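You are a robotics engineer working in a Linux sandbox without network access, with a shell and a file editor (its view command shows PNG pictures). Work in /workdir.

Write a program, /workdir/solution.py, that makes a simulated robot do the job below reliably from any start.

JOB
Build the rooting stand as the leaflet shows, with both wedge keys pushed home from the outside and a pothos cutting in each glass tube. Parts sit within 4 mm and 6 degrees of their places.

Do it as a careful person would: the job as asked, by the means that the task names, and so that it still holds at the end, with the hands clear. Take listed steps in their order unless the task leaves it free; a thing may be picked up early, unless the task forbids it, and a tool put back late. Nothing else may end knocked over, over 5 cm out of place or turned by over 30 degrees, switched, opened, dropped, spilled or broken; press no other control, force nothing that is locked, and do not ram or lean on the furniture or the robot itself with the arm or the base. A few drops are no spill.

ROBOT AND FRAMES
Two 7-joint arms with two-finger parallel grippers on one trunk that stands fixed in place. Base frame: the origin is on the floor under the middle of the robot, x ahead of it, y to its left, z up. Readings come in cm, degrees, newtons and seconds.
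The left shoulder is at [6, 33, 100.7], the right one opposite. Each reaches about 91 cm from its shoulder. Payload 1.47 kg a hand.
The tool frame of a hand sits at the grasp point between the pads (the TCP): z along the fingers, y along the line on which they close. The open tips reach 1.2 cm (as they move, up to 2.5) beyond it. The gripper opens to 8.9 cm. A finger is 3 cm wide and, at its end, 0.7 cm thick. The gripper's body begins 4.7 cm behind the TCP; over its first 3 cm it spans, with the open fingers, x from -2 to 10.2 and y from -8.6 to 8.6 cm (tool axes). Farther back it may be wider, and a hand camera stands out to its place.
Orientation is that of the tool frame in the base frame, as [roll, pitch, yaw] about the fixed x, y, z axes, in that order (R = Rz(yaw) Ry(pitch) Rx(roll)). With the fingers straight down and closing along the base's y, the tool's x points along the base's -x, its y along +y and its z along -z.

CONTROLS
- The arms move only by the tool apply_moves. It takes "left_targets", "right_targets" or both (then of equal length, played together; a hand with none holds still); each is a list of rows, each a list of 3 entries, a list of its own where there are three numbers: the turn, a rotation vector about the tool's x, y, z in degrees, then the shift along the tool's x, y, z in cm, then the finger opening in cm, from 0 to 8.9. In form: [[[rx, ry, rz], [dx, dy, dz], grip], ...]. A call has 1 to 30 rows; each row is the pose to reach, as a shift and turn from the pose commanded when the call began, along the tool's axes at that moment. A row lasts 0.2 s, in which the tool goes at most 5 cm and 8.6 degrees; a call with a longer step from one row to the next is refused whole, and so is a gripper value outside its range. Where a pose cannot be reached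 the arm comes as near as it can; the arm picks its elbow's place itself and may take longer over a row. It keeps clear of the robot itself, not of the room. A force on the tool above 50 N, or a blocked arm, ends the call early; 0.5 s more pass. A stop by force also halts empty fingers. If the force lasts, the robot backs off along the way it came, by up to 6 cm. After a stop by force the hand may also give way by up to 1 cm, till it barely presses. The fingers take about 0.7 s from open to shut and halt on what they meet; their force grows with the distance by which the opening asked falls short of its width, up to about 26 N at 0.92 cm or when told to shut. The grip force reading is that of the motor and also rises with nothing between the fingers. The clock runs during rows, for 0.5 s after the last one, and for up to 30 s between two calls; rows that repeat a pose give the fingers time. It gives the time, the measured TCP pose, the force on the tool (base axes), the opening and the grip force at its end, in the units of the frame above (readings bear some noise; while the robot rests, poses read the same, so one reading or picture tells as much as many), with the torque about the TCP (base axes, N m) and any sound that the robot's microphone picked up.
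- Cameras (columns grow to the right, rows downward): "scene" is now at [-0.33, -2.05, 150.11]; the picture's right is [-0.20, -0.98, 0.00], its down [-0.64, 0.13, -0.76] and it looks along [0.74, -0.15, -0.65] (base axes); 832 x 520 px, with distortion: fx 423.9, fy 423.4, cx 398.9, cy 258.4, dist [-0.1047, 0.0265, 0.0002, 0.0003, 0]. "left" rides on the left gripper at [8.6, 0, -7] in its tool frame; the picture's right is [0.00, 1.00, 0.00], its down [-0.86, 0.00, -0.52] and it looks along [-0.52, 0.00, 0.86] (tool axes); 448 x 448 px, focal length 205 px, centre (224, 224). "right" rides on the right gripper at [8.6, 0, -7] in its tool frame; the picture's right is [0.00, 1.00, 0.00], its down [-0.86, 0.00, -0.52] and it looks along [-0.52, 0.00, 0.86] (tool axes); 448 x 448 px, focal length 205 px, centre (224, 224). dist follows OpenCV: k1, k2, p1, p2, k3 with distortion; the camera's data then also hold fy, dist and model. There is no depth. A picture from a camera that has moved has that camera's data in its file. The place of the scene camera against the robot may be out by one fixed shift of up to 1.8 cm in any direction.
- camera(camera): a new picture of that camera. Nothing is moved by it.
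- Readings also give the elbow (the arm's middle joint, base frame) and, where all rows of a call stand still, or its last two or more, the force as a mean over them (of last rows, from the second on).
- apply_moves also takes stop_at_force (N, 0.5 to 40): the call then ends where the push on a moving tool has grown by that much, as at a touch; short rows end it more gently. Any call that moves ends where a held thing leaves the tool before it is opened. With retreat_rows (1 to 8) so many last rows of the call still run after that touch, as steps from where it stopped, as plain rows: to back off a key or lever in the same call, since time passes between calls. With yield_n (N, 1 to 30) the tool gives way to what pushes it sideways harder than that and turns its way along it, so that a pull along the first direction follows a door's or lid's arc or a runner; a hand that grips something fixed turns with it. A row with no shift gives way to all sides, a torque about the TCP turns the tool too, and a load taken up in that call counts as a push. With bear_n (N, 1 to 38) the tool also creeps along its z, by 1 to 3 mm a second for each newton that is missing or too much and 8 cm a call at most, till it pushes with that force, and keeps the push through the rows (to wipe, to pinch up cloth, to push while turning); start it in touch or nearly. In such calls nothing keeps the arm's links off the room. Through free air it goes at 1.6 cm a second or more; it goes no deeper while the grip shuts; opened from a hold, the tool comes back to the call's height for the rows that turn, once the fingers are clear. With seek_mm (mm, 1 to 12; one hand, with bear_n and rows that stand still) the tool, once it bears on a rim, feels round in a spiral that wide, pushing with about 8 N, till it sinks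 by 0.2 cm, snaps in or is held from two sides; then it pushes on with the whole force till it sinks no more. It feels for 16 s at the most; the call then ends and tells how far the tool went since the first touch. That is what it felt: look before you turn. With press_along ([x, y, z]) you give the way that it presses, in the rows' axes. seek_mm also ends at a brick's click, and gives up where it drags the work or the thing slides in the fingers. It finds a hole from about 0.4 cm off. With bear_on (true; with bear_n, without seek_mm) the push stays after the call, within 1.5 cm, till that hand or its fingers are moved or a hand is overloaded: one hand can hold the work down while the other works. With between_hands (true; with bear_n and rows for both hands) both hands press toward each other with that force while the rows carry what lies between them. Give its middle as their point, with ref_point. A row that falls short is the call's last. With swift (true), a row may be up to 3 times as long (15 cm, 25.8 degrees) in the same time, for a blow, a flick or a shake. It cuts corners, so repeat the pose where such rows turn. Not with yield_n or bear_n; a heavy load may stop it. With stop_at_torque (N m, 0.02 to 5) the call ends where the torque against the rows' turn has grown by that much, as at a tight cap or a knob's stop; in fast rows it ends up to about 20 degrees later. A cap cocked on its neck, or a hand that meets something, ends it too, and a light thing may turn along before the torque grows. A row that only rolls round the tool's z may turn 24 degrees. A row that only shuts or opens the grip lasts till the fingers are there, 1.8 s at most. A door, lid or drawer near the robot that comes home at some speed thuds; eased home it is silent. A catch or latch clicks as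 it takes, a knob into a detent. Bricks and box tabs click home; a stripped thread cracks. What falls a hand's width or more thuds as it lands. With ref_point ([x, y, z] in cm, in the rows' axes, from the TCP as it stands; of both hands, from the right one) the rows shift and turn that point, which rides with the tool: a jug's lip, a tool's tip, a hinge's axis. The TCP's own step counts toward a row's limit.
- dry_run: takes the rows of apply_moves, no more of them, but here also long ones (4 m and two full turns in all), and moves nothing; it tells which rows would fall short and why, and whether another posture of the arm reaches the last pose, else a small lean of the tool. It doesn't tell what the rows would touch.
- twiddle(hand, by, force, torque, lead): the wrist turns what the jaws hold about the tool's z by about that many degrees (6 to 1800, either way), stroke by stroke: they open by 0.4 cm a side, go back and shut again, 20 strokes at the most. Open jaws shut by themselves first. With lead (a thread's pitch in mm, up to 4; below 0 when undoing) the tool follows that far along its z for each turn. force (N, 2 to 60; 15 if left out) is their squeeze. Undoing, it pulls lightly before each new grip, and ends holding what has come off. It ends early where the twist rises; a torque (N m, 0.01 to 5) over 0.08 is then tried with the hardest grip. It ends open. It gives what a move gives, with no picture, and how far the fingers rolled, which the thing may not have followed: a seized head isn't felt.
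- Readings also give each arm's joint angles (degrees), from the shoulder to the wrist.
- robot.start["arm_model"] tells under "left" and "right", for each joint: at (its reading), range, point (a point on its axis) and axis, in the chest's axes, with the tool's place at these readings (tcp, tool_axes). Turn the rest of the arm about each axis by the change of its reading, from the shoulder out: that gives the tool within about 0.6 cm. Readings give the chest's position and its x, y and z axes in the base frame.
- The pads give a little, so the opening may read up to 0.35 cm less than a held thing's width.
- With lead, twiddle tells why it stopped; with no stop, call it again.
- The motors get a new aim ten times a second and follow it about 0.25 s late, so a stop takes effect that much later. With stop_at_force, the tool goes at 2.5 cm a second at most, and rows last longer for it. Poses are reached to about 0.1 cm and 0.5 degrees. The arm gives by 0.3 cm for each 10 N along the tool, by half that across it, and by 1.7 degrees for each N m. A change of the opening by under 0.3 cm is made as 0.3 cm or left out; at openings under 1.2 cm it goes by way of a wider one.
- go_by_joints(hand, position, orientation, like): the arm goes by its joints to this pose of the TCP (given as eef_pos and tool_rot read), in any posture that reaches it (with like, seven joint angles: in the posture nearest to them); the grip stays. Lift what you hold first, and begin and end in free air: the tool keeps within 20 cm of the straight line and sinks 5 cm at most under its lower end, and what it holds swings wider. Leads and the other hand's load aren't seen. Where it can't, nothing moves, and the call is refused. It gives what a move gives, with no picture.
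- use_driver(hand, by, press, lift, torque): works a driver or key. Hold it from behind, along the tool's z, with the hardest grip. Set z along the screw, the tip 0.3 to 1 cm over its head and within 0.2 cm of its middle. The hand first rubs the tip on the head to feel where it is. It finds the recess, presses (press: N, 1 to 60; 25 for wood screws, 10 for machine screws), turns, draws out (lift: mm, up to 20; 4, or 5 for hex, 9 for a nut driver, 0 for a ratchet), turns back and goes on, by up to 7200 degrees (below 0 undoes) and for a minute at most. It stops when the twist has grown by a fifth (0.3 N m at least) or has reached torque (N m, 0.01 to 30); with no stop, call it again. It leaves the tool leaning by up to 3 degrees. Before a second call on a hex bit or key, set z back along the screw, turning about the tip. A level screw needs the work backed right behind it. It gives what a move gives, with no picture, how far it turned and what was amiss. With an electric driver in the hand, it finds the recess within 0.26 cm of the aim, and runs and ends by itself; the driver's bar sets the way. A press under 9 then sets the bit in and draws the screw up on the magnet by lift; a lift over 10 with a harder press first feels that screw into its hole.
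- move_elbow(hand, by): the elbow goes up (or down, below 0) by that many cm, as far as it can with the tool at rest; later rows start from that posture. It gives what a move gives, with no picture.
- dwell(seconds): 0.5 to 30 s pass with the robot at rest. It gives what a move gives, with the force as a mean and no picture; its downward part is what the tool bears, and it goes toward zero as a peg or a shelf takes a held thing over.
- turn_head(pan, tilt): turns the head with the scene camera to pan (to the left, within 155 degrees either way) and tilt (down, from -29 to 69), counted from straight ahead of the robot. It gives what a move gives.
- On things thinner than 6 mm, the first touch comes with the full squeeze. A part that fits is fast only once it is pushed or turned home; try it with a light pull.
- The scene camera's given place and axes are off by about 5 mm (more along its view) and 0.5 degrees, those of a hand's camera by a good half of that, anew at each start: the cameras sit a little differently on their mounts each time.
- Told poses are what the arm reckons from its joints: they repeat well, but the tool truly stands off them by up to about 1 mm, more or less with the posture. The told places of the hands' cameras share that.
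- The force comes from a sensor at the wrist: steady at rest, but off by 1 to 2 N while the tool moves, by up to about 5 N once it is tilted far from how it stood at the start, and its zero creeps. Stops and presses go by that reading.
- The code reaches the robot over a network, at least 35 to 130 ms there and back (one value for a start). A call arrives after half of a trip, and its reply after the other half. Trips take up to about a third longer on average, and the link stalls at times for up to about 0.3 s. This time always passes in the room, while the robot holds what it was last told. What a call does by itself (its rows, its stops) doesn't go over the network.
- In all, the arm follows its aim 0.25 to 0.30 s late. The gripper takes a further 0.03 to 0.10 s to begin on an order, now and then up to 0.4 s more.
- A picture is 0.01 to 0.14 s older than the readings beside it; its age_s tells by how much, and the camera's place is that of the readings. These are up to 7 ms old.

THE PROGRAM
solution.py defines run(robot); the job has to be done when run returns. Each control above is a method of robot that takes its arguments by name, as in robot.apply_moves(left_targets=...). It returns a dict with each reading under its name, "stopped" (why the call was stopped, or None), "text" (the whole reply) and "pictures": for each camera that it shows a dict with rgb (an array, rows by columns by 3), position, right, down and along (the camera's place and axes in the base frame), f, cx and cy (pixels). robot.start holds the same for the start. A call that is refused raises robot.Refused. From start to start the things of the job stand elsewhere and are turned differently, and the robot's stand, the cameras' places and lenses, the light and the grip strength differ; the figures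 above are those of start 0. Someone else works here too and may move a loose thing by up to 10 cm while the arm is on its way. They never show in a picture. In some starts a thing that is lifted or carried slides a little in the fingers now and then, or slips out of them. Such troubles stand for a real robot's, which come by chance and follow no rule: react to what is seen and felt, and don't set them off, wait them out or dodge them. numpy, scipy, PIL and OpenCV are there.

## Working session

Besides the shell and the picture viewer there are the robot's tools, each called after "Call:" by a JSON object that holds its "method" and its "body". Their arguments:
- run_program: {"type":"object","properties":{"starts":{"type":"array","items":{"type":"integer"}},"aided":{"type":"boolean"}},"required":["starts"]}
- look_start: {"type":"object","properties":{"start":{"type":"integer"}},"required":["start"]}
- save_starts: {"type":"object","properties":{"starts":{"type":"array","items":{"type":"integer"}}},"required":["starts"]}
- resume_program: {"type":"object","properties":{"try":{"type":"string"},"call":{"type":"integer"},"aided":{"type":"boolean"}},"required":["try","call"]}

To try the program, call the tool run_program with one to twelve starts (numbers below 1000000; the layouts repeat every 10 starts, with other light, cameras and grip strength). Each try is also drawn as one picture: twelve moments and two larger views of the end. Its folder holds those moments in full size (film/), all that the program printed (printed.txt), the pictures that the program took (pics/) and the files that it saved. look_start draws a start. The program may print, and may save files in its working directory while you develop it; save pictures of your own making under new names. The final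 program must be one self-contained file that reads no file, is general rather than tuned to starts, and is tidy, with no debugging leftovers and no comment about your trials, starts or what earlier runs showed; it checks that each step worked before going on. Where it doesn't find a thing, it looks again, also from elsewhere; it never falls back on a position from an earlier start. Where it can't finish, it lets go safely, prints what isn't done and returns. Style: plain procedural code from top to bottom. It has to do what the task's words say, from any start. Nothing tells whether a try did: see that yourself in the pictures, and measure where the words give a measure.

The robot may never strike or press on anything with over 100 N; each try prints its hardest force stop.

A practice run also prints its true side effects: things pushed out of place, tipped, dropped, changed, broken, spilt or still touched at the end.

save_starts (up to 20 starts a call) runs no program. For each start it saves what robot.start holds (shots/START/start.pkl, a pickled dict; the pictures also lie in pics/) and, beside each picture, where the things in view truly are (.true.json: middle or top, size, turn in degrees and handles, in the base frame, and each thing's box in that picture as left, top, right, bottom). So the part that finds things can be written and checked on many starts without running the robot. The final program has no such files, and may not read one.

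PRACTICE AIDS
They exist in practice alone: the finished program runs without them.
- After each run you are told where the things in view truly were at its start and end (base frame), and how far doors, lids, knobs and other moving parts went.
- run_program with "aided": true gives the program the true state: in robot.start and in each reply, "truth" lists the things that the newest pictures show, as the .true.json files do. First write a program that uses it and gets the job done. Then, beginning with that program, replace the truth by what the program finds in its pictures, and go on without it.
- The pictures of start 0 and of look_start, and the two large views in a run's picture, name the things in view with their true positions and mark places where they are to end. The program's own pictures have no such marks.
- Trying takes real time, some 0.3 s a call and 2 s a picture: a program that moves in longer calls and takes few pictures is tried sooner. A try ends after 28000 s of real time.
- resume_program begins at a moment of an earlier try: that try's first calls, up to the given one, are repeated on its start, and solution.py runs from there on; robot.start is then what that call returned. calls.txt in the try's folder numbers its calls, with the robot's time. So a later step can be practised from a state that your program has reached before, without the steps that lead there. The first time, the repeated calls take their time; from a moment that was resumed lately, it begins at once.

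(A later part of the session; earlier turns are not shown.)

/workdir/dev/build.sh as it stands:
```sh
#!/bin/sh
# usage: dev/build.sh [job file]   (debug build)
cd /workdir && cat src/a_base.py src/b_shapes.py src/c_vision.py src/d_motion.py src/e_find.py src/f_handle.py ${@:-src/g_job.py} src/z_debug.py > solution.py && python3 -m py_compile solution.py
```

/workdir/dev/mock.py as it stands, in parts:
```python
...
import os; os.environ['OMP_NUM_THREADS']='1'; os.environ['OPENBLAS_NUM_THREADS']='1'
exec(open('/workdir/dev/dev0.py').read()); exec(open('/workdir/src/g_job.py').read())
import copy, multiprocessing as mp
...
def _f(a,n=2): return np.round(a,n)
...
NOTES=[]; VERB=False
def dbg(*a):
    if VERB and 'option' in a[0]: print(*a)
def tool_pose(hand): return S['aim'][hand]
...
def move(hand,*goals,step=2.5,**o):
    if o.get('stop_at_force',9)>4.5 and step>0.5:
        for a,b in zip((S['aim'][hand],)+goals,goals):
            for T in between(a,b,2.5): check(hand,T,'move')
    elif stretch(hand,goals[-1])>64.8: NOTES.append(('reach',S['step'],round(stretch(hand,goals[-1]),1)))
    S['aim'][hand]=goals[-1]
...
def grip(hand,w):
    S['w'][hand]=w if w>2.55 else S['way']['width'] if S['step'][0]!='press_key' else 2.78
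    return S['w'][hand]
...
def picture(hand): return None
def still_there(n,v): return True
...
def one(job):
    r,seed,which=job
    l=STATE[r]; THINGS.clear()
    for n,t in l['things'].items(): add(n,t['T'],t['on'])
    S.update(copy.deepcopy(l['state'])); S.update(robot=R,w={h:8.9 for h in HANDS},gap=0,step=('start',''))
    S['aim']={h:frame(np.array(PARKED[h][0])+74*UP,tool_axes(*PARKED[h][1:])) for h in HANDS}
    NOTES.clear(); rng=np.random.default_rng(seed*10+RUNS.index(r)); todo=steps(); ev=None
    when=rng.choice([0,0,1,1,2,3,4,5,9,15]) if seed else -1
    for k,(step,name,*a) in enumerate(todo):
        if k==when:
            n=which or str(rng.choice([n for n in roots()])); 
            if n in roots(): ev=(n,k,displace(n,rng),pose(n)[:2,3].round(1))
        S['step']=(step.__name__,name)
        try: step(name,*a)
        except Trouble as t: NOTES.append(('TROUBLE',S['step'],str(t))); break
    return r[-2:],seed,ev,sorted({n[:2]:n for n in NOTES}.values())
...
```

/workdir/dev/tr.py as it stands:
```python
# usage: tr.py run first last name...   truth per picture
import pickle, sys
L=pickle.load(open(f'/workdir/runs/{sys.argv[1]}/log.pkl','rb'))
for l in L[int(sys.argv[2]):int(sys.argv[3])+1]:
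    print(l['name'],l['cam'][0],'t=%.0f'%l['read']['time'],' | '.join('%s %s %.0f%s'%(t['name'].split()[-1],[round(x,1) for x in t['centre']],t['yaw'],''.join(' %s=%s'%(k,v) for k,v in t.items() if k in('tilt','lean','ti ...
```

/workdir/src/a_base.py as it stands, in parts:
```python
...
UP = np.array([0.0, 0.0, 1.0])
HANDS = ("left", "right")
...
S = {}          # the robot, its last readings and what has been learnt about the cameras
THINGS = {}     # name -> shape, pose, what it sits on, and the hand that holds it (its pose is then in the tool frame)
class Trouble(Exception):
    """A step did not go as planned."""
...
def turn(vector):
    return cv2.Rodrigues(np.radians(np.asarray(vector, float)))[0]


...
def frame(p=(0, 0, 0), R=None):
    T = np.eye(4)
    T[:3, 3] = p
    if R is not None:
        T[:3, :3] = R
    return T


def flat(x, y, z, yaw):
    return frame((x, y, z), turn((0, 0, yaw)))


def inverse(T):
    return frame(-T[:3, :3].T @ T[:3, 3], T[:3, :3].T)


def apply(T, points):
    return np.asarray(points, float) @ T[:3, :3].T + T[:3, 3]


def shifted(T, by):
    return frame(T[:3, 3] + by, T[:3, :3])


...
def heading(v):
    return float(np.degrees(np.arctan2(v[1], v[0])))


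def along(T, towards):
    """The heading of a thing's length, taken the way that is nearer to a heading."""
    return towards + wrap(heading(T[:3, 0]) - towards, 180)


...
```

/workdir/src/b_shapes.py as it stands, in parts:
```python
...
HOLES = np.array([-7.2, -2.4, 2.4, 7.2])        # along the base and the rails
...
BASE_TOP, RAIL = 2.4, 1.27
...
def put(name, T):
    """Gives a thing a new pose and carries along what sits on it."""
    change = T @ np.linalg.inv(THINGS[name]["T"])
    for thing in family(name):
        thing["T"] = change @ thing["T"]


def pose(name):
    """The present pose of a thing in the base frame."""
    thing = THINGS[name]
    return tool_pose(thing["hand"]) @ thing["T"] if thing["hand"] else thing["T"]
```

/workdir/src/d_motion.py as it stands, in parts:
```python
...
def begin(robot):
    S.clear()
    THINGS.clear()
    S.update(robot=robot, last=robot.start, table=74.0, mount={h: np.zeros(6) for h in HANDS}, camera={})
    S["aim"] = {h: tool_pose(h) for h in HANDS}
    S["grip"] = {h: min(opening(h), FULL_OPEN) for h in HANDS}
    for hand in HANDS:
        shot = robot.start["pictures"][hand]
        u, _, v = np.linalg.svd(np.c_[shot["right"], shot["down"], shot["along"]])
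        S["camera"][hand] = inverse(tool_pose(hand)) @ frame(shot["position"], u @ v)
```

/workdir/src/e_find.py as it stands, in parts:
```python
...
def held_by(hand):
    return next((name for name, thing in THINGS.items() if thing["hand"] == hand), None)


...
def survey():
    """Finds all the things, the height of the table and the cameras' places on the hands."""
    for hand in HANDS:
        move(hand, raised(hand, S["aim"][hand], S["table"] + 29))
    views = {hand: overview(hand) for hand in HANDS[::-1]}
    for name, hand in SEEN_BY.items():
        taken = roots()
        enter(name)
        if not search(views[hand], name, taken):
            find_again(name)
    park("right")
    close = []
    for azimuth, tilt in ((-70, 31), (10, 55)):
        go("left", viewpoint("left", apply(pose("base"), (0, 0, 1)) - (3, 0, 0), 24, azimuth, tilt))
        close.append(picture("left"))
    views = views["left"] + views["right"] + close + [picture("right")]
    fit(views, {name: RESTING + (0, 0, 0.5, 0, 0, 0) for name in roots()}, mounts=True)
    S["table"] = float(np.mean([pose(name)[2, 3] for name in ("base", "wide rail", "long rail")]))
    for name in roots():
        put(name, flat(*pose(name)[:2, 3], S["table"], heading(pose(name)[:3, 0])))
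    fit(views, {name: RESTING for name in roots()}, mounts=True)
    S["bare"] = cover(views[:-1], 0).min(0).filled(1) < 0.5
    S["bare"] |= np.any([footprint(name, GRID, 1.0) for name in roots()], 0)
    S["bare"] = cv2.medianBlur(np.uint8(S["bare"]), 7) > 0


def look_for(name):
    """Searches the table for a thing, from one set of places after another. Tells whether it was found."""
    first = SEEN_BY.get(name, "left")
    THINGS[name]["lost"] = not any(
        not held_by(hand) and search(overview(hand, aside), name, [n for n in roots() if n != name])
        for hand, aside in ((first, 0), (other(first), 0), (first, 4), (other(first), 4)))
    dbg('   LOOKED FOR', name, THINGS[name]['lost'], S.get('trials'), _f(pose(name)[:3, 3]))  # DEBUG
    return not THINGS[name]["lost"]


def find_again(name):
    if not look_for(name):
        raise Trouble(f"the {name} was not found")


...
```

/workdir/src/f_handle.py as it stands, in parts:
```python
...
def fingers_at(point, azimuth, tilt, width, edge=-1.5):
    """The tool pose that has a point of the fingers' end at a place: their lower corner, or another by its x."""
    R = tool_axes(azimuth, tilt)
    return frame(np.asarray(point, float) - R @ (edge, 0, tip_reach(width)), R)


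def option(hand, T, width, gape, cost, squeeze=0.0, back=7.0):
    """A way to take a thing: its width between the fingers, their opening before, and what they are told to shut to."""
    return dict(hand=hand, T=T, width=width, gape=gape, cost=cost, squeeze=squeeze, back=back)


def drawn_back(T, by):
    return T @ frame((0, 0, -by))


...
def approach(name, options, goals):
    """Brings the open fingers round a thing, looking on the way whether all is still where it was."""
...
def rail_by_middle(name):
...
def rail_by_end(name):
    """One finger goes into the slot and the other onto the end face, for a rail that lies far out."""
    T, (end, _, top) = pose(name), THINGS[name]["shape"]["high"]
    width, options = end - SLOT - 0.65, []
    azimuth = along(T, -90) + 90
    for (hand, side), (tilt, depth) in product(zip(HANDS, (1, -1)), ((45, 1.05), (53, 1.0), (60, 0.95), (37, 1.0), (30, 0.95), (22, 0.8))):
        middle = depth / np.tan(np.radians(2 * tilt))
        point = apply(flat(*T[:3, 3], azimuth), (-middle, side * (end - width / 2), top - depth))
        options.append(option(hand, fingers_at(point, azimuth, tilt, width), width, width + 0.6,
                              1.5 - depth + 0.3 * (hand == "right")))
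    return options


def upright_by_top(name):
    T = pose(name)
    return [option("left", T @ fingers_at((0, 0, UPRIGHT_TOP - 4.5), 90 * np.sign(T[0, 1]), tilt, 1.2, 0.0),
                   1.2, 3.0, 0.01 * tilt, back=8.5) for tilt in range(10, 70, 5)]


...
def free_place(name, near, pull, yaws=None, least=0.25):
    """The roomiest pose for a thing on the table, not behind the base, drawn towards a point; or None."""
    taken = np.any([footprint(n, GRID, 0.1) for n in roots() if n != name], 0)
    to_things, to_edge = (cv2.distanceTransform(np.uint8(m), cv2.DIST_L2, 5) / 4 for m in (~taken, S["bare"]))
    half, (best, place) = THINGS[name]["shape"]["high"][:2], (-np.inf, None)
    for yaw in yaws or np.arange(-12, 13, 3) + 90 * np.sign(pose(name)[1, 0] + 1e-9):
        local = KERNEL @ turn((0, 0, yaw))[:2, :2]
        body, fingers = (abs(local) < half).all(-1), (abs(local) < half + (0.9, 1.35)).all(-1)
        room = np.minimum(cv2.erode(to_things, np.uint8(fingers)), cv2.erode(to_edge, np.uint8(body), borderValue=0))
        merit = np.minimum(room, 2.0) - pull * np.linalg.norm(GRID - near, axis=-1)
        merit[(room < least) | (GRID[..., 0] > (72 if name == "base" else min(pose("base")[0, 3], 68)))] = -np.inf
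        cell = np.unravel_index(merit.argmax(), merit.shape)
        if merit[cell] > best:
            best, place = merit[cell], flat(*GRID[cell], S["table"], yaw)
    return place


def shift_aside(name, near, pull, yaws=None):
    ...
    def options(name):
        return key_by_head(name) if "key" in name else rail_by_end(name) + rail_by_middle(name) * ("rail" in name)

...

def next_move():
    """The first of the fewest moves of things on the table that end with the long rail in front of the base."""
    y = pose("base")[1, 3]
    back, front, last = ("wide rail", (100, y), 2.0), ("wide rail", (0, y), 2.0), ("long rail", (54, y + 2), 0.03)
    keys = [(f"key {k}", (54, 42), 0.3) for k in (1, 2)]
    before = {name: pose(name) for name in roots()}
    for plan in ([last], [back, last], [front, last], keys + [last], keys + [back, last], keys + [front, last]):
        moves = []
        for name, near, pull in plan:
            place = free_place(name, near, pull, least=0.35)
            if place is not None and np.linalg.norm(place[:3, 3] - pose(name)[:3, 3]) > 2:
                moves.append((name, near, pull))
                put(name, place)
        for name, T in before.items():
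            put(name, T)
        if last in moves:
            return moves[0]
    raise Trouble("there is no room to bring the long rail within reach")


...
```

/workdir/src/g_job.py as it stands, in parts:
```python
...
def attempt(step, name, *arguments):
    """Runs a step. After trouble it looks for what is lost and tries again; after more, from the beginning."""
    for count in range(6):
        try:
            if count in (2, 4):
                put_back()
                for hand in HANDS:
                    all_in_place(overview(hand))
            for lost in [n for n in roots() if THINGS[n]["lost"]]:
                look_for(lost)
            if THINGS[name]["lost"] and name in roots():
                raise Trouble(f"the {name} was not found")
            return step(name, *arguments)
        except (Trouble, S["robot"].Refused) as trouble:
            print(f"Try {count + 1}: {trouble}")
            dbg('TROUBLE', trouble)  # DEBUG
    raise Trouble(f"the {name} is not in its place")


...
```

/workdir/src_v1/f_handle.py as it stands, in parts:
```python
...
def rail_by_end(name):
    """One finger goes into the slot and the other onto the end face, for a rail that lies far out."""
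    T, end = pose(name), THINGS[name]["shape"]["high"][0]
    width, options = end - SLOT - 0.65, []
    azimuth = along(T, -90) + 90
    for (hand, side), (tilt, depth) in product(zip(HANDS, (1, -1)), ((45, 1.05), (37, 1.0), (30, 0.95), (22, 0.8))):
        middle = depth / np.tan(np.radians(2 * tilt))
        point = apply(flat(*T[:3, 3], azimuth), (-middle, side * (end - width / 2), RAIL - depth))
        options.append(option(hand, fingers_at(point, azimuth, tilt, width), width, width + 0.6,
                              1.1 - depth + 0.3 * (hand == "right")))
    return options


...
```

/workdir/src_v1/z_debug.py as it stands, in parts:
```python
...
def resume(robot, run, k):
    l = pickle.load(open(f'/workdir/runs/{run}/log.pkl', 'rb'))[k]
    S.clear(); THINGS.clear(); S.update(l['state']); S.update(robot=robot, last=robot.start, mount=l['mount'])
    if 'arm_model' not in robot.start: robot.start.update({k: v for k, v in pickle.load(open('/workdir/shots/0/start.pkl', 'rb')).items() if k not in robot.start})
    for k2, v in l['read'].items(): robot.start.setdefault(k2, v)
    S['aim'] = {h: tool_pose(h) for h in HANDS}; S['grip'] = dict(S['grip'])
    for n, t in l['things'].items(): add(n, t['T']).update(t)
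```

```bash
cd /workdir && time python3 dev/mock.py 10 "base" | cut -c1-260
```

```text
40 1 ('base', 5, array([ 8.5, -2.3]), array([78.4,  4. ])) [('TROUBLE', ('start_key', 'key 2'), 'the key 2 cannot be reached')]
51 1 ('base', 0, array([-3.9, -2.5]), array([66., -0.])) [('touch', ('start_key', 'key 2'), 'move', 'right')]
42 1 ('base', 4, array([2.3, 4.9]), array([72.7,  9.9])) [('reach', ('start_key', 'key 2'), 65.0)]
46 1 ('base', 3, array([9. , 1.2]), array([80.4,  8.4])) [('TROUBLE', ('fit_rail', 'wide rail'), 'the wide rail cannot be reached')]
48 1 ('base', 9, array([8.5, 4.9]), array([77.7,  6.9])) [('reach', ('fit_cutting', 'cutting 1'), 65.3), ('reach', ('press_key', 'key 1'), 66.3)]
49 1 ('base', 3, array([ 4.4, -2.2]), array([76.2,  6. ])) [('TROUBLE', ('fit_rail', 'wide rail'), 'the wide rail cannot be reached')]
51 2 ('base', 1, array([6.3, 3.9]), array([76.2,  6.4])) [('TROUBLE', ('fit_rail', 'wide rail'), 'the wide rail cannot be reached')]
43 2 ('base', 0, array([-2.5, -3. ]), array([67.5,  1.3])) [('TROUBLE', ('fit_tube', 'tube 4'), 'the tube 4 cannot be reached'), ('touch', ('start_key', 'key 2'), 'move', 'right')]
54 2 ('base', 1, array([7. , 4.2]), array([77.2,  8. ])) [('TROUBLE', ('fit_rail', 'wide rail'), 'the wide rail cannot be reached')]
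45 2 ('base', 3, array([4.5, 0. ]), array([74.6,  5.9])) [('TROUBLE', ('fit_rail', 'wide rail'), 'the wide rail cannot be reached')]
51 3 ('base', 3, array([7. , 3.2]), array([76.9,  5.7])) [('TROUBLE', ('fit_rail', 'wide rail'), 'the wide rail cannot be reached')]
54 3 ('base', 0, array([-0.6, -3. ]), array([69.6,  0.8])) [('touch', ('start_key', 'key 2'), 'move', 'right')]
46 3 ('base', 1, array([ 3.3, -3.3]), array([74.7,  3.9])) [('TROUBLE', ('fit_rail', 'wide rail'), 'the wide rail cannot be reached')]
48 3 ('base', 1, array([8.6, 2.2]), array([77.8,  4.2])) [('TROUBLE', ('fit_rail', 'wide rail'), 'the wide rail cannot be reached')]
40 4 ('base', 3, array([ 5.6, -3. ]), array([75.6,  3.4])) [('TROUBLE', ('fit_rail', 'wide rail'), 'the wide rail cannot be reached')]
51 4 ('base', 4, array([ 9.4, -1.4]), array([79.3,  1. ])) [('TROUBLE', ('fit_rail', 'long rail'), 'the long rail cannot be reached')]
42 4 ('base', 0, array([-4.3,  4.6]), array([66. ,  9.6])) [('TROUBLE', ('bring_near', 'long rail'), 'there is no room to bring the long rail within reach')]
48 4 ('base', 0, array([-1.1,  3. ]), array([68.1,  5. ])) [('touch', ('start_key', 'key 1'), 'move', 'left')]
51 5 ('base', 1, array([ 4.5, -0.2]), array([74.4,  2.2])) [('TROUBLE', ('fit_rail', 'wide rail'), 'the wide rail cannot be reached')]
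54 5 ('base', 1, array([ 5.7, -2.6]), array([75.9,  1.1])) [('TROUBLE', ('fit_rail', 'wide rail'), 'the wide rail cannot be reached')]
46 5 ('base', 1, array([9.8, 1. ]), array([81.1,  8.2])) [('TROUBLE', ('fit_rail', 'wide rail'), 'the wide rail cannot be reached')]
48 5 ('base', 3, array([ 3.4, -3.2]), array([72.6, -1.2])) [('TROUBLE', ('fit_rail', 'wide rail'), 'there is no room on the table for the wide rail')]
49 5 ('base', 5, array([ 1.8, -3.4]), array([73.6,  4.8])) [('touch', ('start_key', 'key 2'), 'move', 'right')]
51 6 ('base', 2, array([10. , -0.2]), array([79.9,  2.3])) [('TROUBLE', ('fit_rail', 'wide rail'), 'the wide rail cannot be reached')]
42 6 ('base', 2, array([4.5, 0.6]), array([74.8,  5.6])) [('TROUBLE', ('fit_rail', 'wide rail'), 'the wide rail cannot be reached')]
43 6 ('base', 2, array([ 4.4, -0.2]), array([74.3,  4.2])) [('TROUBLE', ('fit_rail', 'wide rail'), 'the wide rail cannot be reached')]
54 6 ('base', 3, array([8.5, 5. ]), array([78.7,  8.8])) [('TROUBLE', ('fit_rail', 'wide rail'), 'the wide rail cannot be reached')]
45 6 ('base', 0, array([-4.1, -2.8]), array([66. ,  3.1])) [('TROUBLE', ('bring_near', 'long rail'), 'there is no room to bring the long rail within reach')]
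48 6 ('base', 2, array([5.9, 0.1]), array([75.2,  2.1])) [('TROUBLE', ('fit_rail', 'wide rail'), 'the wide rail cannot be reached')]
49 6 ('base', 0, array([-0.5, -3. ]), array([71.3,  5.2])) [('touch', ('start_key', 'key 2'), 'move', 'right')]
40 7 ('base', 4, array([ 8. , -1.8]), array([78. ,  4.6])) [('TROUBLE', ('fit_rail', 'long rail'), 'the long rail cannot be reached')]
45 7 ('base', 4, array([ 8.6, -2.9]), array([78.7,  2.9])) [('TROUBLE', ('fit_rail', 'long rail'), 'the long rail cannot be reached')]
46 7 ('base', 3, array([ 7.7, -0.7]), array([79.1,  6.5])) [('TROUBLE', ('fit_rail', 'wide rail'), 'the wide rail cannot be reached')]
48 7 ('base', 5, array([ 5.7, -3.4]), array([74.9, -1.3])) [('reach', ('start_key', 'key 1'), 65.2)]
42 8 ('base', 5, array([ 5.8, -0.7]), array([76.2,  4.3])) [('TROUBLE', ('start_key', 'key 2'), 'the key 2 cannot be reached')]
43 8 ('base', 5, array([7.1, 2. ]), array([77. ,  6.4])) [('TROUBLE', ('start_key', 'key 1'), 'the key 1 cannot be reached')]
49 8 ('base', 9, array([6.7, 0.8]), array([78.6,  9. ])) [('reach', ('fit_cutting', 'cutting 1'), 66.2), ('reach', ('press_key', 'key 2'), 67.7)]
42 9 ('base', 2, array([4.8, 2.5]), array([75.2,  7.5])) [('TROUBLE', ('fit_rail', 'wide rail'), 'the wide rail cannot be reached')]
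45 9 ('base', 2, array([ 3.9, -2.4]), array([74. ,  3.5])) [('TROUBLE', ('fit_rail', 'wide rail'), 'the wide rail cannot be reached')]
48 9 ('base', 1, array([ 2.1, -2.8]), array([71.3, -0.8])) [('touch', ('start_key', 'key 1'), 'move', 'right')]
40 10 ('base', 5, array([-4.1, -2.9]), array([65.9,  3.5])) [('touch', ('start_key', 'key 2'), 'move', 'right')]
54 10 ('base', 5, array([4., 4.]), array([74.2,  7.7])) [('TROUBLE', ('start_key', 'key 1'), 'the key 1 cannot be reached')]
46 10 ('base', 3, array([3.7, 1. ]), array([75.1,  8.2])) [('TROUBLE', ('fit_rail', 'wide rail'), 'the wide rail cannot be reached')]
48 10 ('base', 0, array([ 2. , -2.8]), array([71.3, -0.8])) [('touch', ('start_key', 'key 1'), 'move', 'right')]
49 10 ('base', 3, array([ 9.9, -0. ]), array([81.7,  8.2])) [('TROUBLE', ('fit_rail', 'wide rail'), 'the wide rail cannot be reached')]
45 of 100
real	3m38.783s
user	7m10.907s
sys	0m0.404s
```

```bash
cd /workdir && python3 - <<'E'
def sub(f, a, b, n=1):
    s=open(f).read(); assert s.count(a)>=1, (f,a); open(f,'w').write(s.replace(a,b) if n==0 else s.replace(a,b,n))
f='src/e_find.py'
sub(f,'''    S["bare"] = cv2.medianBlur(np.uint8(S["bare"]), 7) > 0
''','''    S["bare"] = cv2.medianBlur(np.uint8(S["bare"]), 7) > 0
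    S["homes"] = [pose("base")] * 2


def base_is_off():
    """Whether the base has been moved from its place, where both hands reach it, and may still be slid back."""
    return any(np.linalg.norm(pose("base")[:3, 3] - T[:3, 3]) > 1.5 for T in S["homes"]) and not THINGS["wide rail"]["on"]
''')
sub(f,'''    return not THINGS[name]["lost"]

''','''    if name == "base" and base_is_off():
        raise Trouble("the base has been moved")
    return not THINGS[name]["lost"]

''')
sub('src/d_motion.py','camera={})','camera={}, homes=[])')
f='src/f_handle.py'
sub(f,'''def upright_by_top(''','''def base_by_holes(name):
    """The corners of the two fingers hang loosely in the two middle holes."""
    T, gape = pose(name), HOLES[2] - HOLES[1] - 0.7
    grasp = fingers_at(apply(T, (0, 0, BASE_TOP - 1.15)), along(T, -90) + 90, 45, gape)
    return [option(hand, grasp, gape, gape, 0.3 * (hand == "right")) for hand in HANDS if not held_by(hand)]


def upright_by_top(''')
sub(f,'''def next_move():''','''def slide_base_back():
    """Slides the base over the table to where it first stood."""
    home = S["homes"].pop()
    way, hold = approach("base", base_by_holes, lambda: [home])
    hand = way["hand"]
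    move(hand, home @ hold, step=0.4, stop_at_force=15)
    move(hand, tool_pose(hand) @ frame((0, 0, -0.1)))
    T = tool_pose(hand) @ inverse(hold)
    put("base", flat(*T[:2, 3], S["table"], heading(T[:3, 0])))
    move(hand, shifted(S["aim"][hand], 2 * UP), drawn_back(shifted(S["aim"][hand], 2 * UP), way["back"]), step=1.0)
    if not still_there("base", [picture(hand)]):
        find_again("base")


def next_move():''')
sub(f,'''    move(hand, tool_pose(hand) @ frame((0, 0, -0.1)))
''','')
sub(f,'''(72 if name == "base" else min(pose("base")[0, 3], 68))''','''min(pose("base")[0, 3], 68)''')
sub(f,'''rail_by_end(name) + rail_by_middle(name) * ("rail" in name)''','''rail_by_middle(name) + rail_by_end(name)''')
sub(f,'''    T, (end, _, top) = pose(name), THINGS[name]["shape"]["high"]''','''    T, end = pose(name), THINGS[name]["shape"]["high"][0]''')
sub(f,'top - depth))','RAIL - depth))')
f='src/g_job.py'
sub(f,'''            if count in (2, 4):
''','''            if base_is_off():
                slide_base_back()
            if count in (2, 4):
''')
sub('dev/mock.py','''        try: step(name,*a)''','''        try:
            if base_is_off(): S['step']=('slide','base'); slide_base_back(); S['step']=(step.__name__,name)
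            step(name,*a)''')
sub('dev/mock.py','''    NOTES.clear(); rng''','''    S['homes']=[pose('base')]*2
    NOTES.clear(); rng''')
sub('dev/mock.py','''rng.choice([0,0,1,1,2,3,4,5,9,15])''','''rng.choice([0,0,1,1,2,3] if which=='base' else [0,0,1,1,2,3,4,5,9,15])''')
E
time python3 dev/mock.py 6 "base" | cut -c1-260; time python3 dev/mock.py 6 "wide rail" | cut -c1-260
```

```text
54 4 ('base', 2, array([-0.3,  5.8]), array([69.9,  9.6])) [('TROUBLE', ('slide', 'base'), 'the base cannot be reached')]
1 of 60
0 of 60
real	2m47.468s
user	5m16.960s
sys	0m0.565s

real	2m36.122s
user	5m7.250s
sys	0m0.376s
```

```bash
cd /workdir && time python3 dev/mock.py 6 "key 1" | cut -c1-260; time python3 dev/mock.py 6 "key 2" | cut -c1-260
```

```text
48 2 ('key 1', 4, array([ 6.3, -5.5]), array([74.8, 16.7])) [('TROUBLE', ('start_key', 'key 1'), 'the key 1 cannot be reached')]
1 of 60
51 1 ('key 2', 0, array([4. , 0.7]), array([69.8, 22.1])) [('touch', ('start_key', 'key 2'), 'move', 'left')]
47 1 ('key 2', 5, array([3.7, 5.9]), array([65.9, 26.9])) [('TROUBLE', ('start_key', 'key 2'), 'the key 2 cannot be reached')]
51 2 ('key 2', 1, array([ 5.9, -0.7]), array([71.7, 20.7])) [('touch', ('start_key', 'key 2'), 'move', 'left')]
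45 3 ('key 2', 0, array([ 7.3, -4.7]), array([63.5, 22.2])) [('touch', ('start_key', 'key 2'), 'move', 'left')]
51 5 ('key 2', 1, array([ 4.5, -0.2]), array([70.3, 21.2])) [('touch', ('start_key', 'key 2'), 'move', 'left')]
51 6 ('key 2', 2, array([10. , -0.2]), array([75.8, 21.2])) [('TROUBLE', ('start_key', 'key 2'), 'the key 2 cannot be reached')]
6 of 60
real	2m29.145s
user	4m54.711s
sys	0m0.308s

real	2m30.335s
user	4m53.646s
sys	0m0.301s
```

```bash
cd /workdir
cat > dev/r.py <<'E'

def run(robot):
    begin(robot)
    survey()
    first = pose("base")
    for shift, yaw, hand in (((2.5, -2.5, 0), 0, "left"), ((-2.5, 0.5, 0), 5, "right"), ((0, 0, 0), 0, "left")):
        S["homes"] = [shifted(first, shift) @ flat(0, 0, 0, yaw)]
        goal = S["homes"][0]
        global base_by_holes
        keep = base_by_holes
        base_by_holes = lambda name: [w for w in keep(name) if w["hand"] == hand]
        slide_base_back()
        base_by_holes = keep
        dbg('SLID', _f(pose("base")[:3, 3] - goal[:3, 3]), heading(pose("base")[:3, 0]) - heading(goal[:3, 0]))
E
dev/build.sh src/g_job.py dev/r.py
```

```text
(no output)
```

Call:
{"method": "run_program", "body": {"starts": [60], "aided": true}}

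```text
start 60: the program ran to its end; ended at 118 s after 73 calls; force stops 0; side effects: none; picture: runs/015_start60/film.png
truly, at the start (base frame, cm): stand base middle [70.0, 6.4, 75.2], turned -91.0 degrees; stepped upright middle [71.5, 32.1, 81.7], turned -85.0 degrees; wedge key middle [60.5, 22.4, 75.2], turned -118.0 degrees; stepped upright middle [72.0, 26.5, 81.7], turned -85.0 degrees; wedge key middle [56.8, 34.0, 75.2], turned 88.0 degrees; wide rail middle [56.8, 4.7, 74.7], turned -92.0 degrees; long rail middle [79.6, 1.4, 74.7], turned -92.0 degrees; glass tube middle [53.9, -14.6, 81.3], turned -95.0 degrees; pothos cutting middle [61.7, -31.2, 82.4], turned -22.0 degrees; glass tube middle [59.3, -15.1, 81.3], turned -95.0 degrees; pothos cutting middle [67.1, -31.3, 82.4], turned 18.0 degrees; glass tube middle [64.7, -15.6, 81.3], turned -95.0 degrees; pothos cutting middle [72.5, -31.5, 82.4], turned -7.0 degrees; glass tube middle [70.1, -16.1, 81.3], turned -95.0 degrees; pothos cutting middle [77.9, -31.7, 82.4], turned 8.0 degrees; cutting holder middle [69.8, -31.4, 77.7], turned -92.0 degrees
truly, at the end (base frame, cm): stand base middle [70.9, 4.1, 75.2], turned -91.0 degrees; stepped upright middle [71.5, 32.1, 81.7], turned -85.0 degrees; wedge key middle [60.5, 22.4, 75.2], turned -118.0 degrees; stepped upright middle [72.0, 26.5, 81.7], turned -85.0 degrees; wedge key middle [56.8, 34.0, 75.2], turned 88.0 degrees; wide rail middle [56.8, 4.7, 74.7], turned -92.0 degrees; long rail middle [79.6, 1.4, 74.7], turned -92.0 degrees; glass tube middle [53.9, -14.6, 81.3], turned -95.0 degrees; pothos cutting middle [61.7, -31.2, 82.4], turned -22.0 degrees; glass tube middle [59.3, -15.1, 81.3], turned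 -95.0 degrees; pothos cutting middle [67.1, -31.3, 82.4], turned 18.0 degrees; glass tube middle [64.7, -15.6, 81.3], turned -95.0 degrees; pothos cutting middle [72.5, -31.5, 82.4], turned -7.0 degrees; glass tube middle [70.1, -16.1, 81.3], turned -95.0 degrees; pothos cutting middle [77.9, -31.7, 82.4], turned 8.0 degrees; tube holder middle [62.0, -15.3, 75.5], turned -95.0 degrees
```

```bash
cd /workdir; cat runs/015_start60/printed.txt; sed -n '24,200p' runs/015_start60/dbg.txt | cut -c1-170; python3 dev/tr.py 015_start60 8 30 base
```

```text
#24   35.7 move l [65.69 9.94 98.08] e [0.02 0.03 -0.02] [-0.0 0.1 0.1] F [0.5 -0.6 -0.1] [0.07 0.08 0.00] w 8.88  elb 126  
#25   40.3 travel l [58.16 4.94 98.08] e [-0.00 -0.00 0.01] [-0.2 -0.1 0.1] F [-0.1 -0.9 -0.5] [0.08 -0.12 0.12] w 8.88 [42 7 -5 121 -80 37 109] elb 129  
#26   41.9 move l [58.16 4.94 85.74] e [0.04 -0.03 0.05] [-0.1 -0.2 0.1] F [0.0 -1.2 -0.7] [0.11 -0.15 0.14] w 8.88  elb 126  
#27   41.9 pic left 007
#28   41.9 pic right 008
   option base left az -1 tilt 45 worth 1.20 cost 0.00
#29   45.9 grip l 4.1 -> 4.16 0.0 [0.0 -1.2 -0.5] 
#30   47.3 move l [64.43 6.50 82.89] e [0.02 -0.03 0.06] [-0.3 -0.1 -0.1] F [-0.2 -1.3 -0.4] [0.12 -0.09 0.15] w 4.16  elb 123  
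#31   47.3 pic left 009
   there? base 0.41 0.42 242 7 [ 0.23 -0.33 -0.01] -0.18
#32   49.5 move l [64.43 6.50 98.12] e [-0.05 0.07 -0.04] [-0.3 0.0 0.1] F [0.0 -1.2 -0.4] [0.13 -0.09 0.14] w 4.16  elb 128  
#33   51.8 travel l [54.34 28.01 98.12] e [-0.04 0.03 0.02] [0.1 -0.1 0.1] F [0.4 -1.0 -0.3] [0.13 -0.01 0.09] w 4.16 [5 -15 1 143 -8 22 13] elb 130  
#34   53.0 grip l 8.9 -> 8.84 0.0 [0.1 -0.8 -0.3] 
#35   53.8 move l [54.34 28.01 96.58] e [-0.01 0.02 -0.03] [0.2 -0.0 0.0] F [0.0 -0.5 -0.5] [0.06 -0.07 0.05] w 8.84  elb 130  
#36   53.8 pic left 010
#37   54.7 move l [54.34 28.01 98.12] e [0.02 0.04 0.00] [0.1 0.0 0.1] F [-0.5 -0.6 -0.6] [0.09 -0.14 0.06] w 8.84  elb 130  
#38   56.2 travel l [59.47 6.95 97.58] e [0.01 -0.13 -0.05] [0.1 0.3 -0.1] F [0.3 -1.0 -0.3] [0.11 -0.01 0.07] w 8.84 [26 6 1 120 -15 24 24] elb 129  
#39   56.2 pic left 011
#40   58.2 travel l [65.00 23.91 98.12] e [-0.03 0.05 -0.01] [-0.1 0.2 -0.1] F [-0.1 -0.2 -0.5] [0.04 -0.11 0.01] w 8.84 [17 11 -2 109 -34 44 71] elb 128  
#41   59.3 move l [65.00 23.91 95.58] e [-0.04 0.04 0.05] [0.0 0.1 -0.1] F [-0.1 -0.6 -0.2] [0.08 -0.07 0.05] w 8.88  elb 128  
#42   59.3 pic left 012
   LOOKED FOR base False [0.96, 0.49, 0.48, 0.32, 0.3] [70.44 3.39 73.92]
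   option base left az -1 tilt 45 worth 1.20 cost 0.00
#43   61.1 move l [65.00 23.91 98.12] e [-0.02 0.01 -0.03] [-0.1 0.2 -0.2] F [-0.3 -0.5 -0.4] [0.09 -0.11 0.02] w 8.84  elb 128  
#44   63.3 travel l [64.87 3.48 98.12] e [0.08 0.11 -0.01] [-0.0 -0.1 0.1] F [0.2 -1.0 -0.6] [0.10 -0.08 0.12] w 8.84 [34 16 -6 109 -54 22 73] elb 127  
#45   65.4 grip l 4.1 -> 4.08 0.1 [0.5 -1.0 -1.0] 
#46   67.4 move l [64.87 3.48 82.87] e [0.03 -0.08 0.09] [-0.0 -0.2 0.1] F [-0.1 -1.4 0.1] [0.13 -0.07 0.16] w 4.08  elb 122  
#47   67.4 pic left 013
   there? base 0.98 0.98 242 1 [0.03 0.   0.07] 0.03
#48   71.0 move l [69.84 3.41 78.02] e [0.01 -0.03 0.01] [-0.0 -0.1 0.1] F [0.0 -1.4 -0.7] [0.13 -0.12 0.15] w 4.08  elb 117  
#49   71.0 pic left 014
   there? base 0.96 0.96 155 1 [-0.04  0.02 -0.01] -0.05
#50   72.9 move l [71.88 3.91 77.94] e [-0.12 -0.12 0.18] [-0.2 0.0 -0.2] F [-4.2 -1.1 2.5] [0.02 -0.10 0.02] w 4.12  elb 116  
#51   75.6 move l [66.93 4.00 84.89] e [-0.06 -0.04 -0.02] [0.0 -0.0 0.0] F [0.1 -0.8 -0.9] [0.09 -0.12 0.11] w 4.08  elb 122  
#52   75.6 pic left 015
   there? base 0.98 0.98 238 1 [-0.41 -0.3  -0.01] -0.55
SLID [-0.52 -0.44 -0.01] -0.761420380266614
   option base right az -2 tilt 45 worth 0.90 cost 0.30
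#53   77.5 move l [66.93 4.00 98.12] e [-0.03 0.02 -0.05] [0.0 0.1 0.0] F [0.0 -1.1 -0.9] [0.11 -0.14 0.13] w 4.08  elb 126  
#54   80.0 travel l [47.00 36.00 102.95] e [-0.02 0.00 0.02] [-0.1 -0.3 0.2] F [-0.2 -1.1 -0.5] [0.14 -0.09 0.10] w 4.08 [-2 -35 -3 150 1 34 -5] elb 127  
#55   84.9 travel r [66.41 3.63 98.12] e [-0.01 0.03 -0.05] [-0.1 0.1 -0.1] F [-0.6 0.4 1.1] [-0.04 0.06 -0.04] w 8.88 [43 26 -8 94 -48 31 74] elb 124  
#56   86.1 grip r 4.1 -> 4.08 0.1 [-0.3 0.5 1.1] 
#57   88.3 move r [66.41 3.63 82.89] e [-0.07 -0.02 -0.04] [-0.0 -0.0 -0.0] F [-0.2 0.4 1.3] [-0.03 0.11 -0.05] w 4.08  elb 119  
#58   88.3 pic right 016
   there? base 0.98 0.98 244 1 [ 0.01 -0.05  0.  ] 0.04
#59   91.9 move r [71.36 3.43 77.95] e [0.04 0.01 -0.03] [0.0 0.1 -0.2] F [-0.4 0.5 1.3] [-0.04 0.08 -0.06] w 4.08  elb 113  
#60   91.9 pic right 017
   there? base 0.94 0.94 142 1 [ 0.02 -0.02  0.04] -0.04
#61   94.0 move r [66.88 6.85 77.94] e [3.50 -2.68 0.40] [0.2 -0.7 -4.2] F [-0.6 0.4 0.8] [-0.05 0.02 -0.04] w 4.08 [45 53 -18 84 -61 14 95] elb 114 stopped in row 7 (rig
#62   96.4 move r [65.37 4.17 85.23] e [0.02 0.04 0.13] [0.0 0.0 0.0] F [-0.4 0.8 0.8] [-0.07 0.04 -0.08] w 4.08  elb 120  
#63   96.4 pic right 018
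   there? base 0.83 0.89 242 7 [ 0.43 -0.54  0.05] -1.13
SLID [3.98 -3.26 0.05] -5.2818085087598945
   option base left az -1 tilt 45 worth 1.20 cost 0.00
#64   98.4 move r [65.37 4.17 98.12] e [0.09 0.01 0.08] [0.0 0.0 0.0] F [-0.5 0.9 0.9] [-0.09 0.05 -0.09] w 4.08  elb 125  
#65  103.3 travel r [54.00 -29.00 100.95] e [0.01 -0.03 0.06] [-0.1 0.1 -0.0] F [0.7 0.7 -0.3] [0.02 0.01 0.07] w 4.08 [-17 2 -5 127 73 79 -128] elb 129  
#66  106.6 travel l [65.91 3.77 98.12] e [0.03 0.10 -0.01] [0.1 -0.2 0.2] F [0.0 -1.0 -0.8] [0.09 -0.12 0.12] w 4.08 [34 17 -7 108 -52 21 71] elb 127  
#67  109.4 move l [65.91 3.77 82.94] e [0.02 -0.03 0.07] [0.1 -0.2 0.2] F [0.0 -1.1 -0.9] [0.10 -0.13 0.13] w 4.08  elb 121  
#68  109.4 pic left 019
   there? base 0.92 0.92 244 1 [-0.    0.03  0.02] 0.02
#69  113.0 move l [70.86 3.68 77.97] e [-0.01 -0.02 -0.03] [0.1 -0.2 0.1] F [0.1 -1.3 -0.8] [0.12 -0.11 0.14] w 4.08  elb 116  
#70  113.0 pic left 020
   there? base 0.96 0.96 155 1 [-0.    0.    0.01] 0.04
#71  115.1 move l [69.38 6.41 77.94] e [0.81 -1.43 0.50] [-0.4 -0.9 -0.4] F [0.1 -1.1 -1.0] [0.10 -0.14 0.13] w 4.08 [40 47 -24 94 -86 3 114] elb 117 stopped in row 7 (le
#72  117.6 move l [65.17 5.13 85.31] e [0.02 -0.03 0.12] [-0.0 -0.1 0.0] F [0.1 -1.2 -0.7] [0.11 -0.10 0.14] w 4.08  elb 123  
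#73  117.6 pic left 021
   there? base 0.89 0.95 238 7 [ 0.06 -0.76  0.  ] -0.06
SLID [0.94 -2.22 0.00] -0.4217395707251228
008 r t=42 base [70.0, 6.4, 75.2] -91 tilt=0
009 l t=47 base [70.2, 4.6, 75.2] -91 tilt=0
010 l t=54 base [70.4, 3.4, 75.2] -91 tilt=0
011 l t=56 base [70.4, 3.4, 75.2] -91 tilt=0
012 l t=59 base [70.4, 3.4, 75.2] -91 tilt=0
013 l t=67 base [70.4, 3.4, 75.2] -91 tilt=0
014 l t=71 base [70.4, 3.4, 75.2] -91 tilt=0
015 l t=76 base [72.0, 3.4, 75.2] -92 tilt=0
016 r t=88 base [72.0, 3.4, 75.2] -92 tilt=0
017 r t=92 base [72.0, 3.4, 75.2] -92 tilt=0
018 r t=96 base [71.5, 3.6, 75.2] -91 tilt=0
019 l t=109 base [71.5, 3.6, 75.2] -91 tilt=0
020 l t=113 base [71.5, 3.6, 75.2] -91 tilt=0
021 l t=118 base [70.9, 4.1, 75.2] -91 tilt=0
```

```bash
cd /workdir && cat > dev/r.py <<'E'

def run(robot):
    robot = S["robot"] = robot
    resume(robot, "015_start60", 14)
    hand = "left"
    T0 = S["aim"][hand]
    for up, shift, yaw in ((0.35, (2.5, 0.5, 0), 0), (0.15, (-3, 2.5, 0), 3), (0.55, (0, -2.5, 0), -3)):
        T = shifted(T0, up * UP)
        move(hand, T, step=0.3)
        grip(hand, 0)
        move(hand, shifted(T, 0.4 * UP), step=0.15)
        picture(hand)
        T1 = frame(T[:3, 3] + shift, turn(yaw * UP) @ T[:3, :3])
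        move(hand, shifted(T1, 0.4 * UP), step=0.4, stop_at_force=12)
        picture(hand)
        move(hand, T1, step=0.15)
        grip(hand, 4.1)
        picture(hand)
        T0 = shifted(T1, -up * UP)
E
dev/build.sh src/g_job.py dev/r.py
```

```text
(no output)
```

Call:
{"method": "resume_program", "body": {"try": "015_start60", "call": 49, "aided": true}}

```text
start 60: the program ran to its end; ended at 97 s after 27 calls; force stops 0; side effects: none; picture: runs/016_start60/film.png
truly, at the start (base frame, cm): stand base middle [70.0, 6.4, 75.2], turned -91.0 degrees; stepped upright middle [71.5, 32.1, 81.7], turned -85.0 degrees; wedge key middle [60.5, 22.4, 75.2], turned -118.0 degrees; stepped upright middle [72.0, 26.5, 81.7], turned -85.0 degrees; wedge key middle [56.8, 34.0, 75.2], turned 88.0 degrees; wide rail middle [56.8, 4.7, 74.7], turned -92.0 degrees; long rail middle [79.6, 1.4, 74.7], turned -92.0 degrees; glass tube middle [53.9, -14.6, 81.3], turned -95.0 degrees; pothos cutting middle [61.7, -31.2, 82.4], turned -22.0 degrees; glass tube middle [59.3, -15.1, 81.3], turned -95.0 degrees; pothos cutting middle [67.1, -31.3, 82.4], turned 18.0 degrees; glass tube middle [64.7, -15.6, 81.3], turned -95.0 degrees; pothos cutting middle [72.5, -31.5, 82.4], turned -7.0 degrees; glass tube middle [70.1, -16.1, 81.3], turned -95.0 degrees; pothos cutting middle [77.9, -31.7, 82.4], turned 8.0 degrees; cutting holder middle [69.8, -31.4, 77.7], turned -92.0 degrees
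truly, at the end (base frame, cm): stand base middle [70.0, 3.9, 75.2], turned -91.0 degrees; stepped upright middle [71.5, 32.1, 81.7], turned -85.0 degrees; wedge key middle [60.5, 22.4, 75.2], turned -118.0 degrees; stepped upright middle [72.0, 26.5, 81.7], turned -85.0 degrees; wide rail middle [56.8, 4.7, 74.7], turned -92.0 degrees; long rail middle [79.9, 1.4, 74.7], turned -91.0 degrees; glass tube middle [53.9, -14.6, 81.3], turned -95.0 degrees; pothos cutting middle [61.7, -31.2, 82.4], turned -22.0 degrees; glass tube middle [59.3, -15.1, 81.3], turned -95.0 degrees; pothos cutting middle [67.1, -31.3, 82.4], turned 18.0 degrees; glass tube middle [64.7, -15.6, 81.3], turned -95.0 degrees; pothos cutting middle [72.5, -31.5, 82.4], turned -7.0 degrees; glass tube middle [70.1, -16.1, 81.3], turned -95.0 degrees; pothos cutting middle [77.9, -31.7, 82.4], turned 8.0 degrees; tube holder middle [62.0, -15.3, 75.5], turned -95.0 degrees; slotted block middle [71.8, 29.3, 74.9], turned -85.0 degrees
```

```bash
cd /workdir; cat runs/016_start60/printed.txt; cut -c1-170 runs/016_start60/dbg.txt; python3 dev/tr.py 016_start60 0 30 base
```

```text
#1   72.1 move l [69.81 3.41 78.40] e [-0.01 0.00 -0.01] [0.0 0.0 0.0] F [0.0 -1.2 -0.8] [0.12 -0.12 0.13] w 4.08  elb 117  
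#2   73.4 grip l 0 -> 1.92 27.3 [-1.8 -0.4 0.1] 
#3   74.6 move l [69.81 3.41 78.80] e [0.05 0.04 -0.36] [0.1 0.2 0.1] F [0.4 -1.1 -7.1] [0.12 -0.05 0.14] w 1.92  elb 117  
#4   74.6 pic left 000
#5   76.7 move l [72.31 3.91 78.80] e [0.03 -0.01 -0.07] [0.0 0.1 -0.0] F [-0.4 -1.2 -7.3] [0.13 -0.14 0.15] w 1.92  elb 116  
#6   76.7 pic left 001
#7   78.1 move l [72.31 3.91 78.40] e [0.02 -0.01 0.05] [0.0 0.1 -0.0] F [-1.9 -0.9 -4.1] [0.06 -0.10 0.13] w 1.92  elb 116  
#8   79.4 grip l 4.1 -> 4.12 0.0 [-0.2 -1.3 -0.8] 
#9   79.4 pic left 002
#10   80.3 move l [72.31 3.91 78.20] e [0.03 -0.03 -0.04] [0.0 0.1 -0.0] F [-0.1 -1.1 -0.6] [0.12 -0.11 0.15] w 4.12  elb 115  
#11   81.5 grip l 0 -> 1.92 28.3 [-1.8 -0.4 2.9] 
#12   82.8 move l [72.31 3.91 78.60] e [0.04 -0.03 -0.19] [-0.0 0.0 0.1] F [0.2 -1.5 -2.5] [0.11 -0.21 0.19] w 1.92  elb 116  
#13   82.8 pic left 003
#14   85.5 move l [69.31 6.41 78.60] e [0.10 -0.02 -0.14] [-0.2 -0.1 -0.1] F [0.9 -2.4 -4.4] [0.11 -0.15 0.04] w 1.92  elb 118  
#15   85.5 pic left 004
#16   86.8 move l [69.31 6.41 78.20] e [0.07 -0.01 0.26] [-0.1 -0.2 -0.1] F [-2.7 -0.5 2.9] [0.15 -0.10 0.24] w 1.92  elb 118  
#17   88.5 grip l 4.1 -> 4.12 0.2 [-0.2 -1.3 -0.9] 
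#18   88.5 pic left 005
#19   89.6 move l [69.31 6.41 78.60] e [0.08 0.00 -0.06] [-0.1 -0.2 -0.1] F [-0.1 -1.5 -0.5] [0.16 -0.10 0.19] w 4.12  elb 118  
#20   90.8 grip l 0 -> 1.92 27.1 [-0.5 -1.2 -0.7] 
#21   92.0 move l [69.31 6.41 79.00] e [0.00 -0.03 -0.32] [-0.1 0.2 -0.2] F [-0.6 -1.8 -6.9] [0.16 -0.11 0.17] w 1.92  elb 118  
#22   92.0 pic left 006
#23   94.2 move l [69.31 3.91 79.00] e [0.00 -0.03 -0.09] [0.1 0.2 -0.1] F [0.0 -1.5 -7.1] [0.15 -0.06 0.17] w 1.92  elb 118  
#24   94.2 pic left 007
#25   95.5 move l [69.31 3.91 78.60] e [0.01 -0.03 -0.06] [0.0 0.3 -0.1] F [0.1 -1.0 -7.0] [0.09 -0.05 0.13] w 1.92  elb 117  
#26   96.5 grip l 4.1 -> 4.12 0.2 [-0.2 -1.2 -0.7] 
#27   96.5 pic left 008
000 l t=75 base [70.5, 3.5, 75.2] -91 tilt=0
001 l t=77 base [73.0, 3.9, 75.5] -91 tilt=0
002 l t=79 base [73.0, 3.9, 75.2] -91 tilt=0
003 l t=83 base [73.0, 3.9, 75.2] -91 tilt=0
004 l t=86 base [70.1, 6.4, 75.2] -88 tilt=0
005 l t=88 base [70.1, 6.4, 75.2] -88 tilt=0
006 l t=92 base [70.0, 6.4, 75.3] -88 tilt=0
007 l t=94 base [69.9, 3.9, 75.6] -91 tilt=0
008 l t=96 base [70.0, 3.9, 75.2] -91 tilt=0
```

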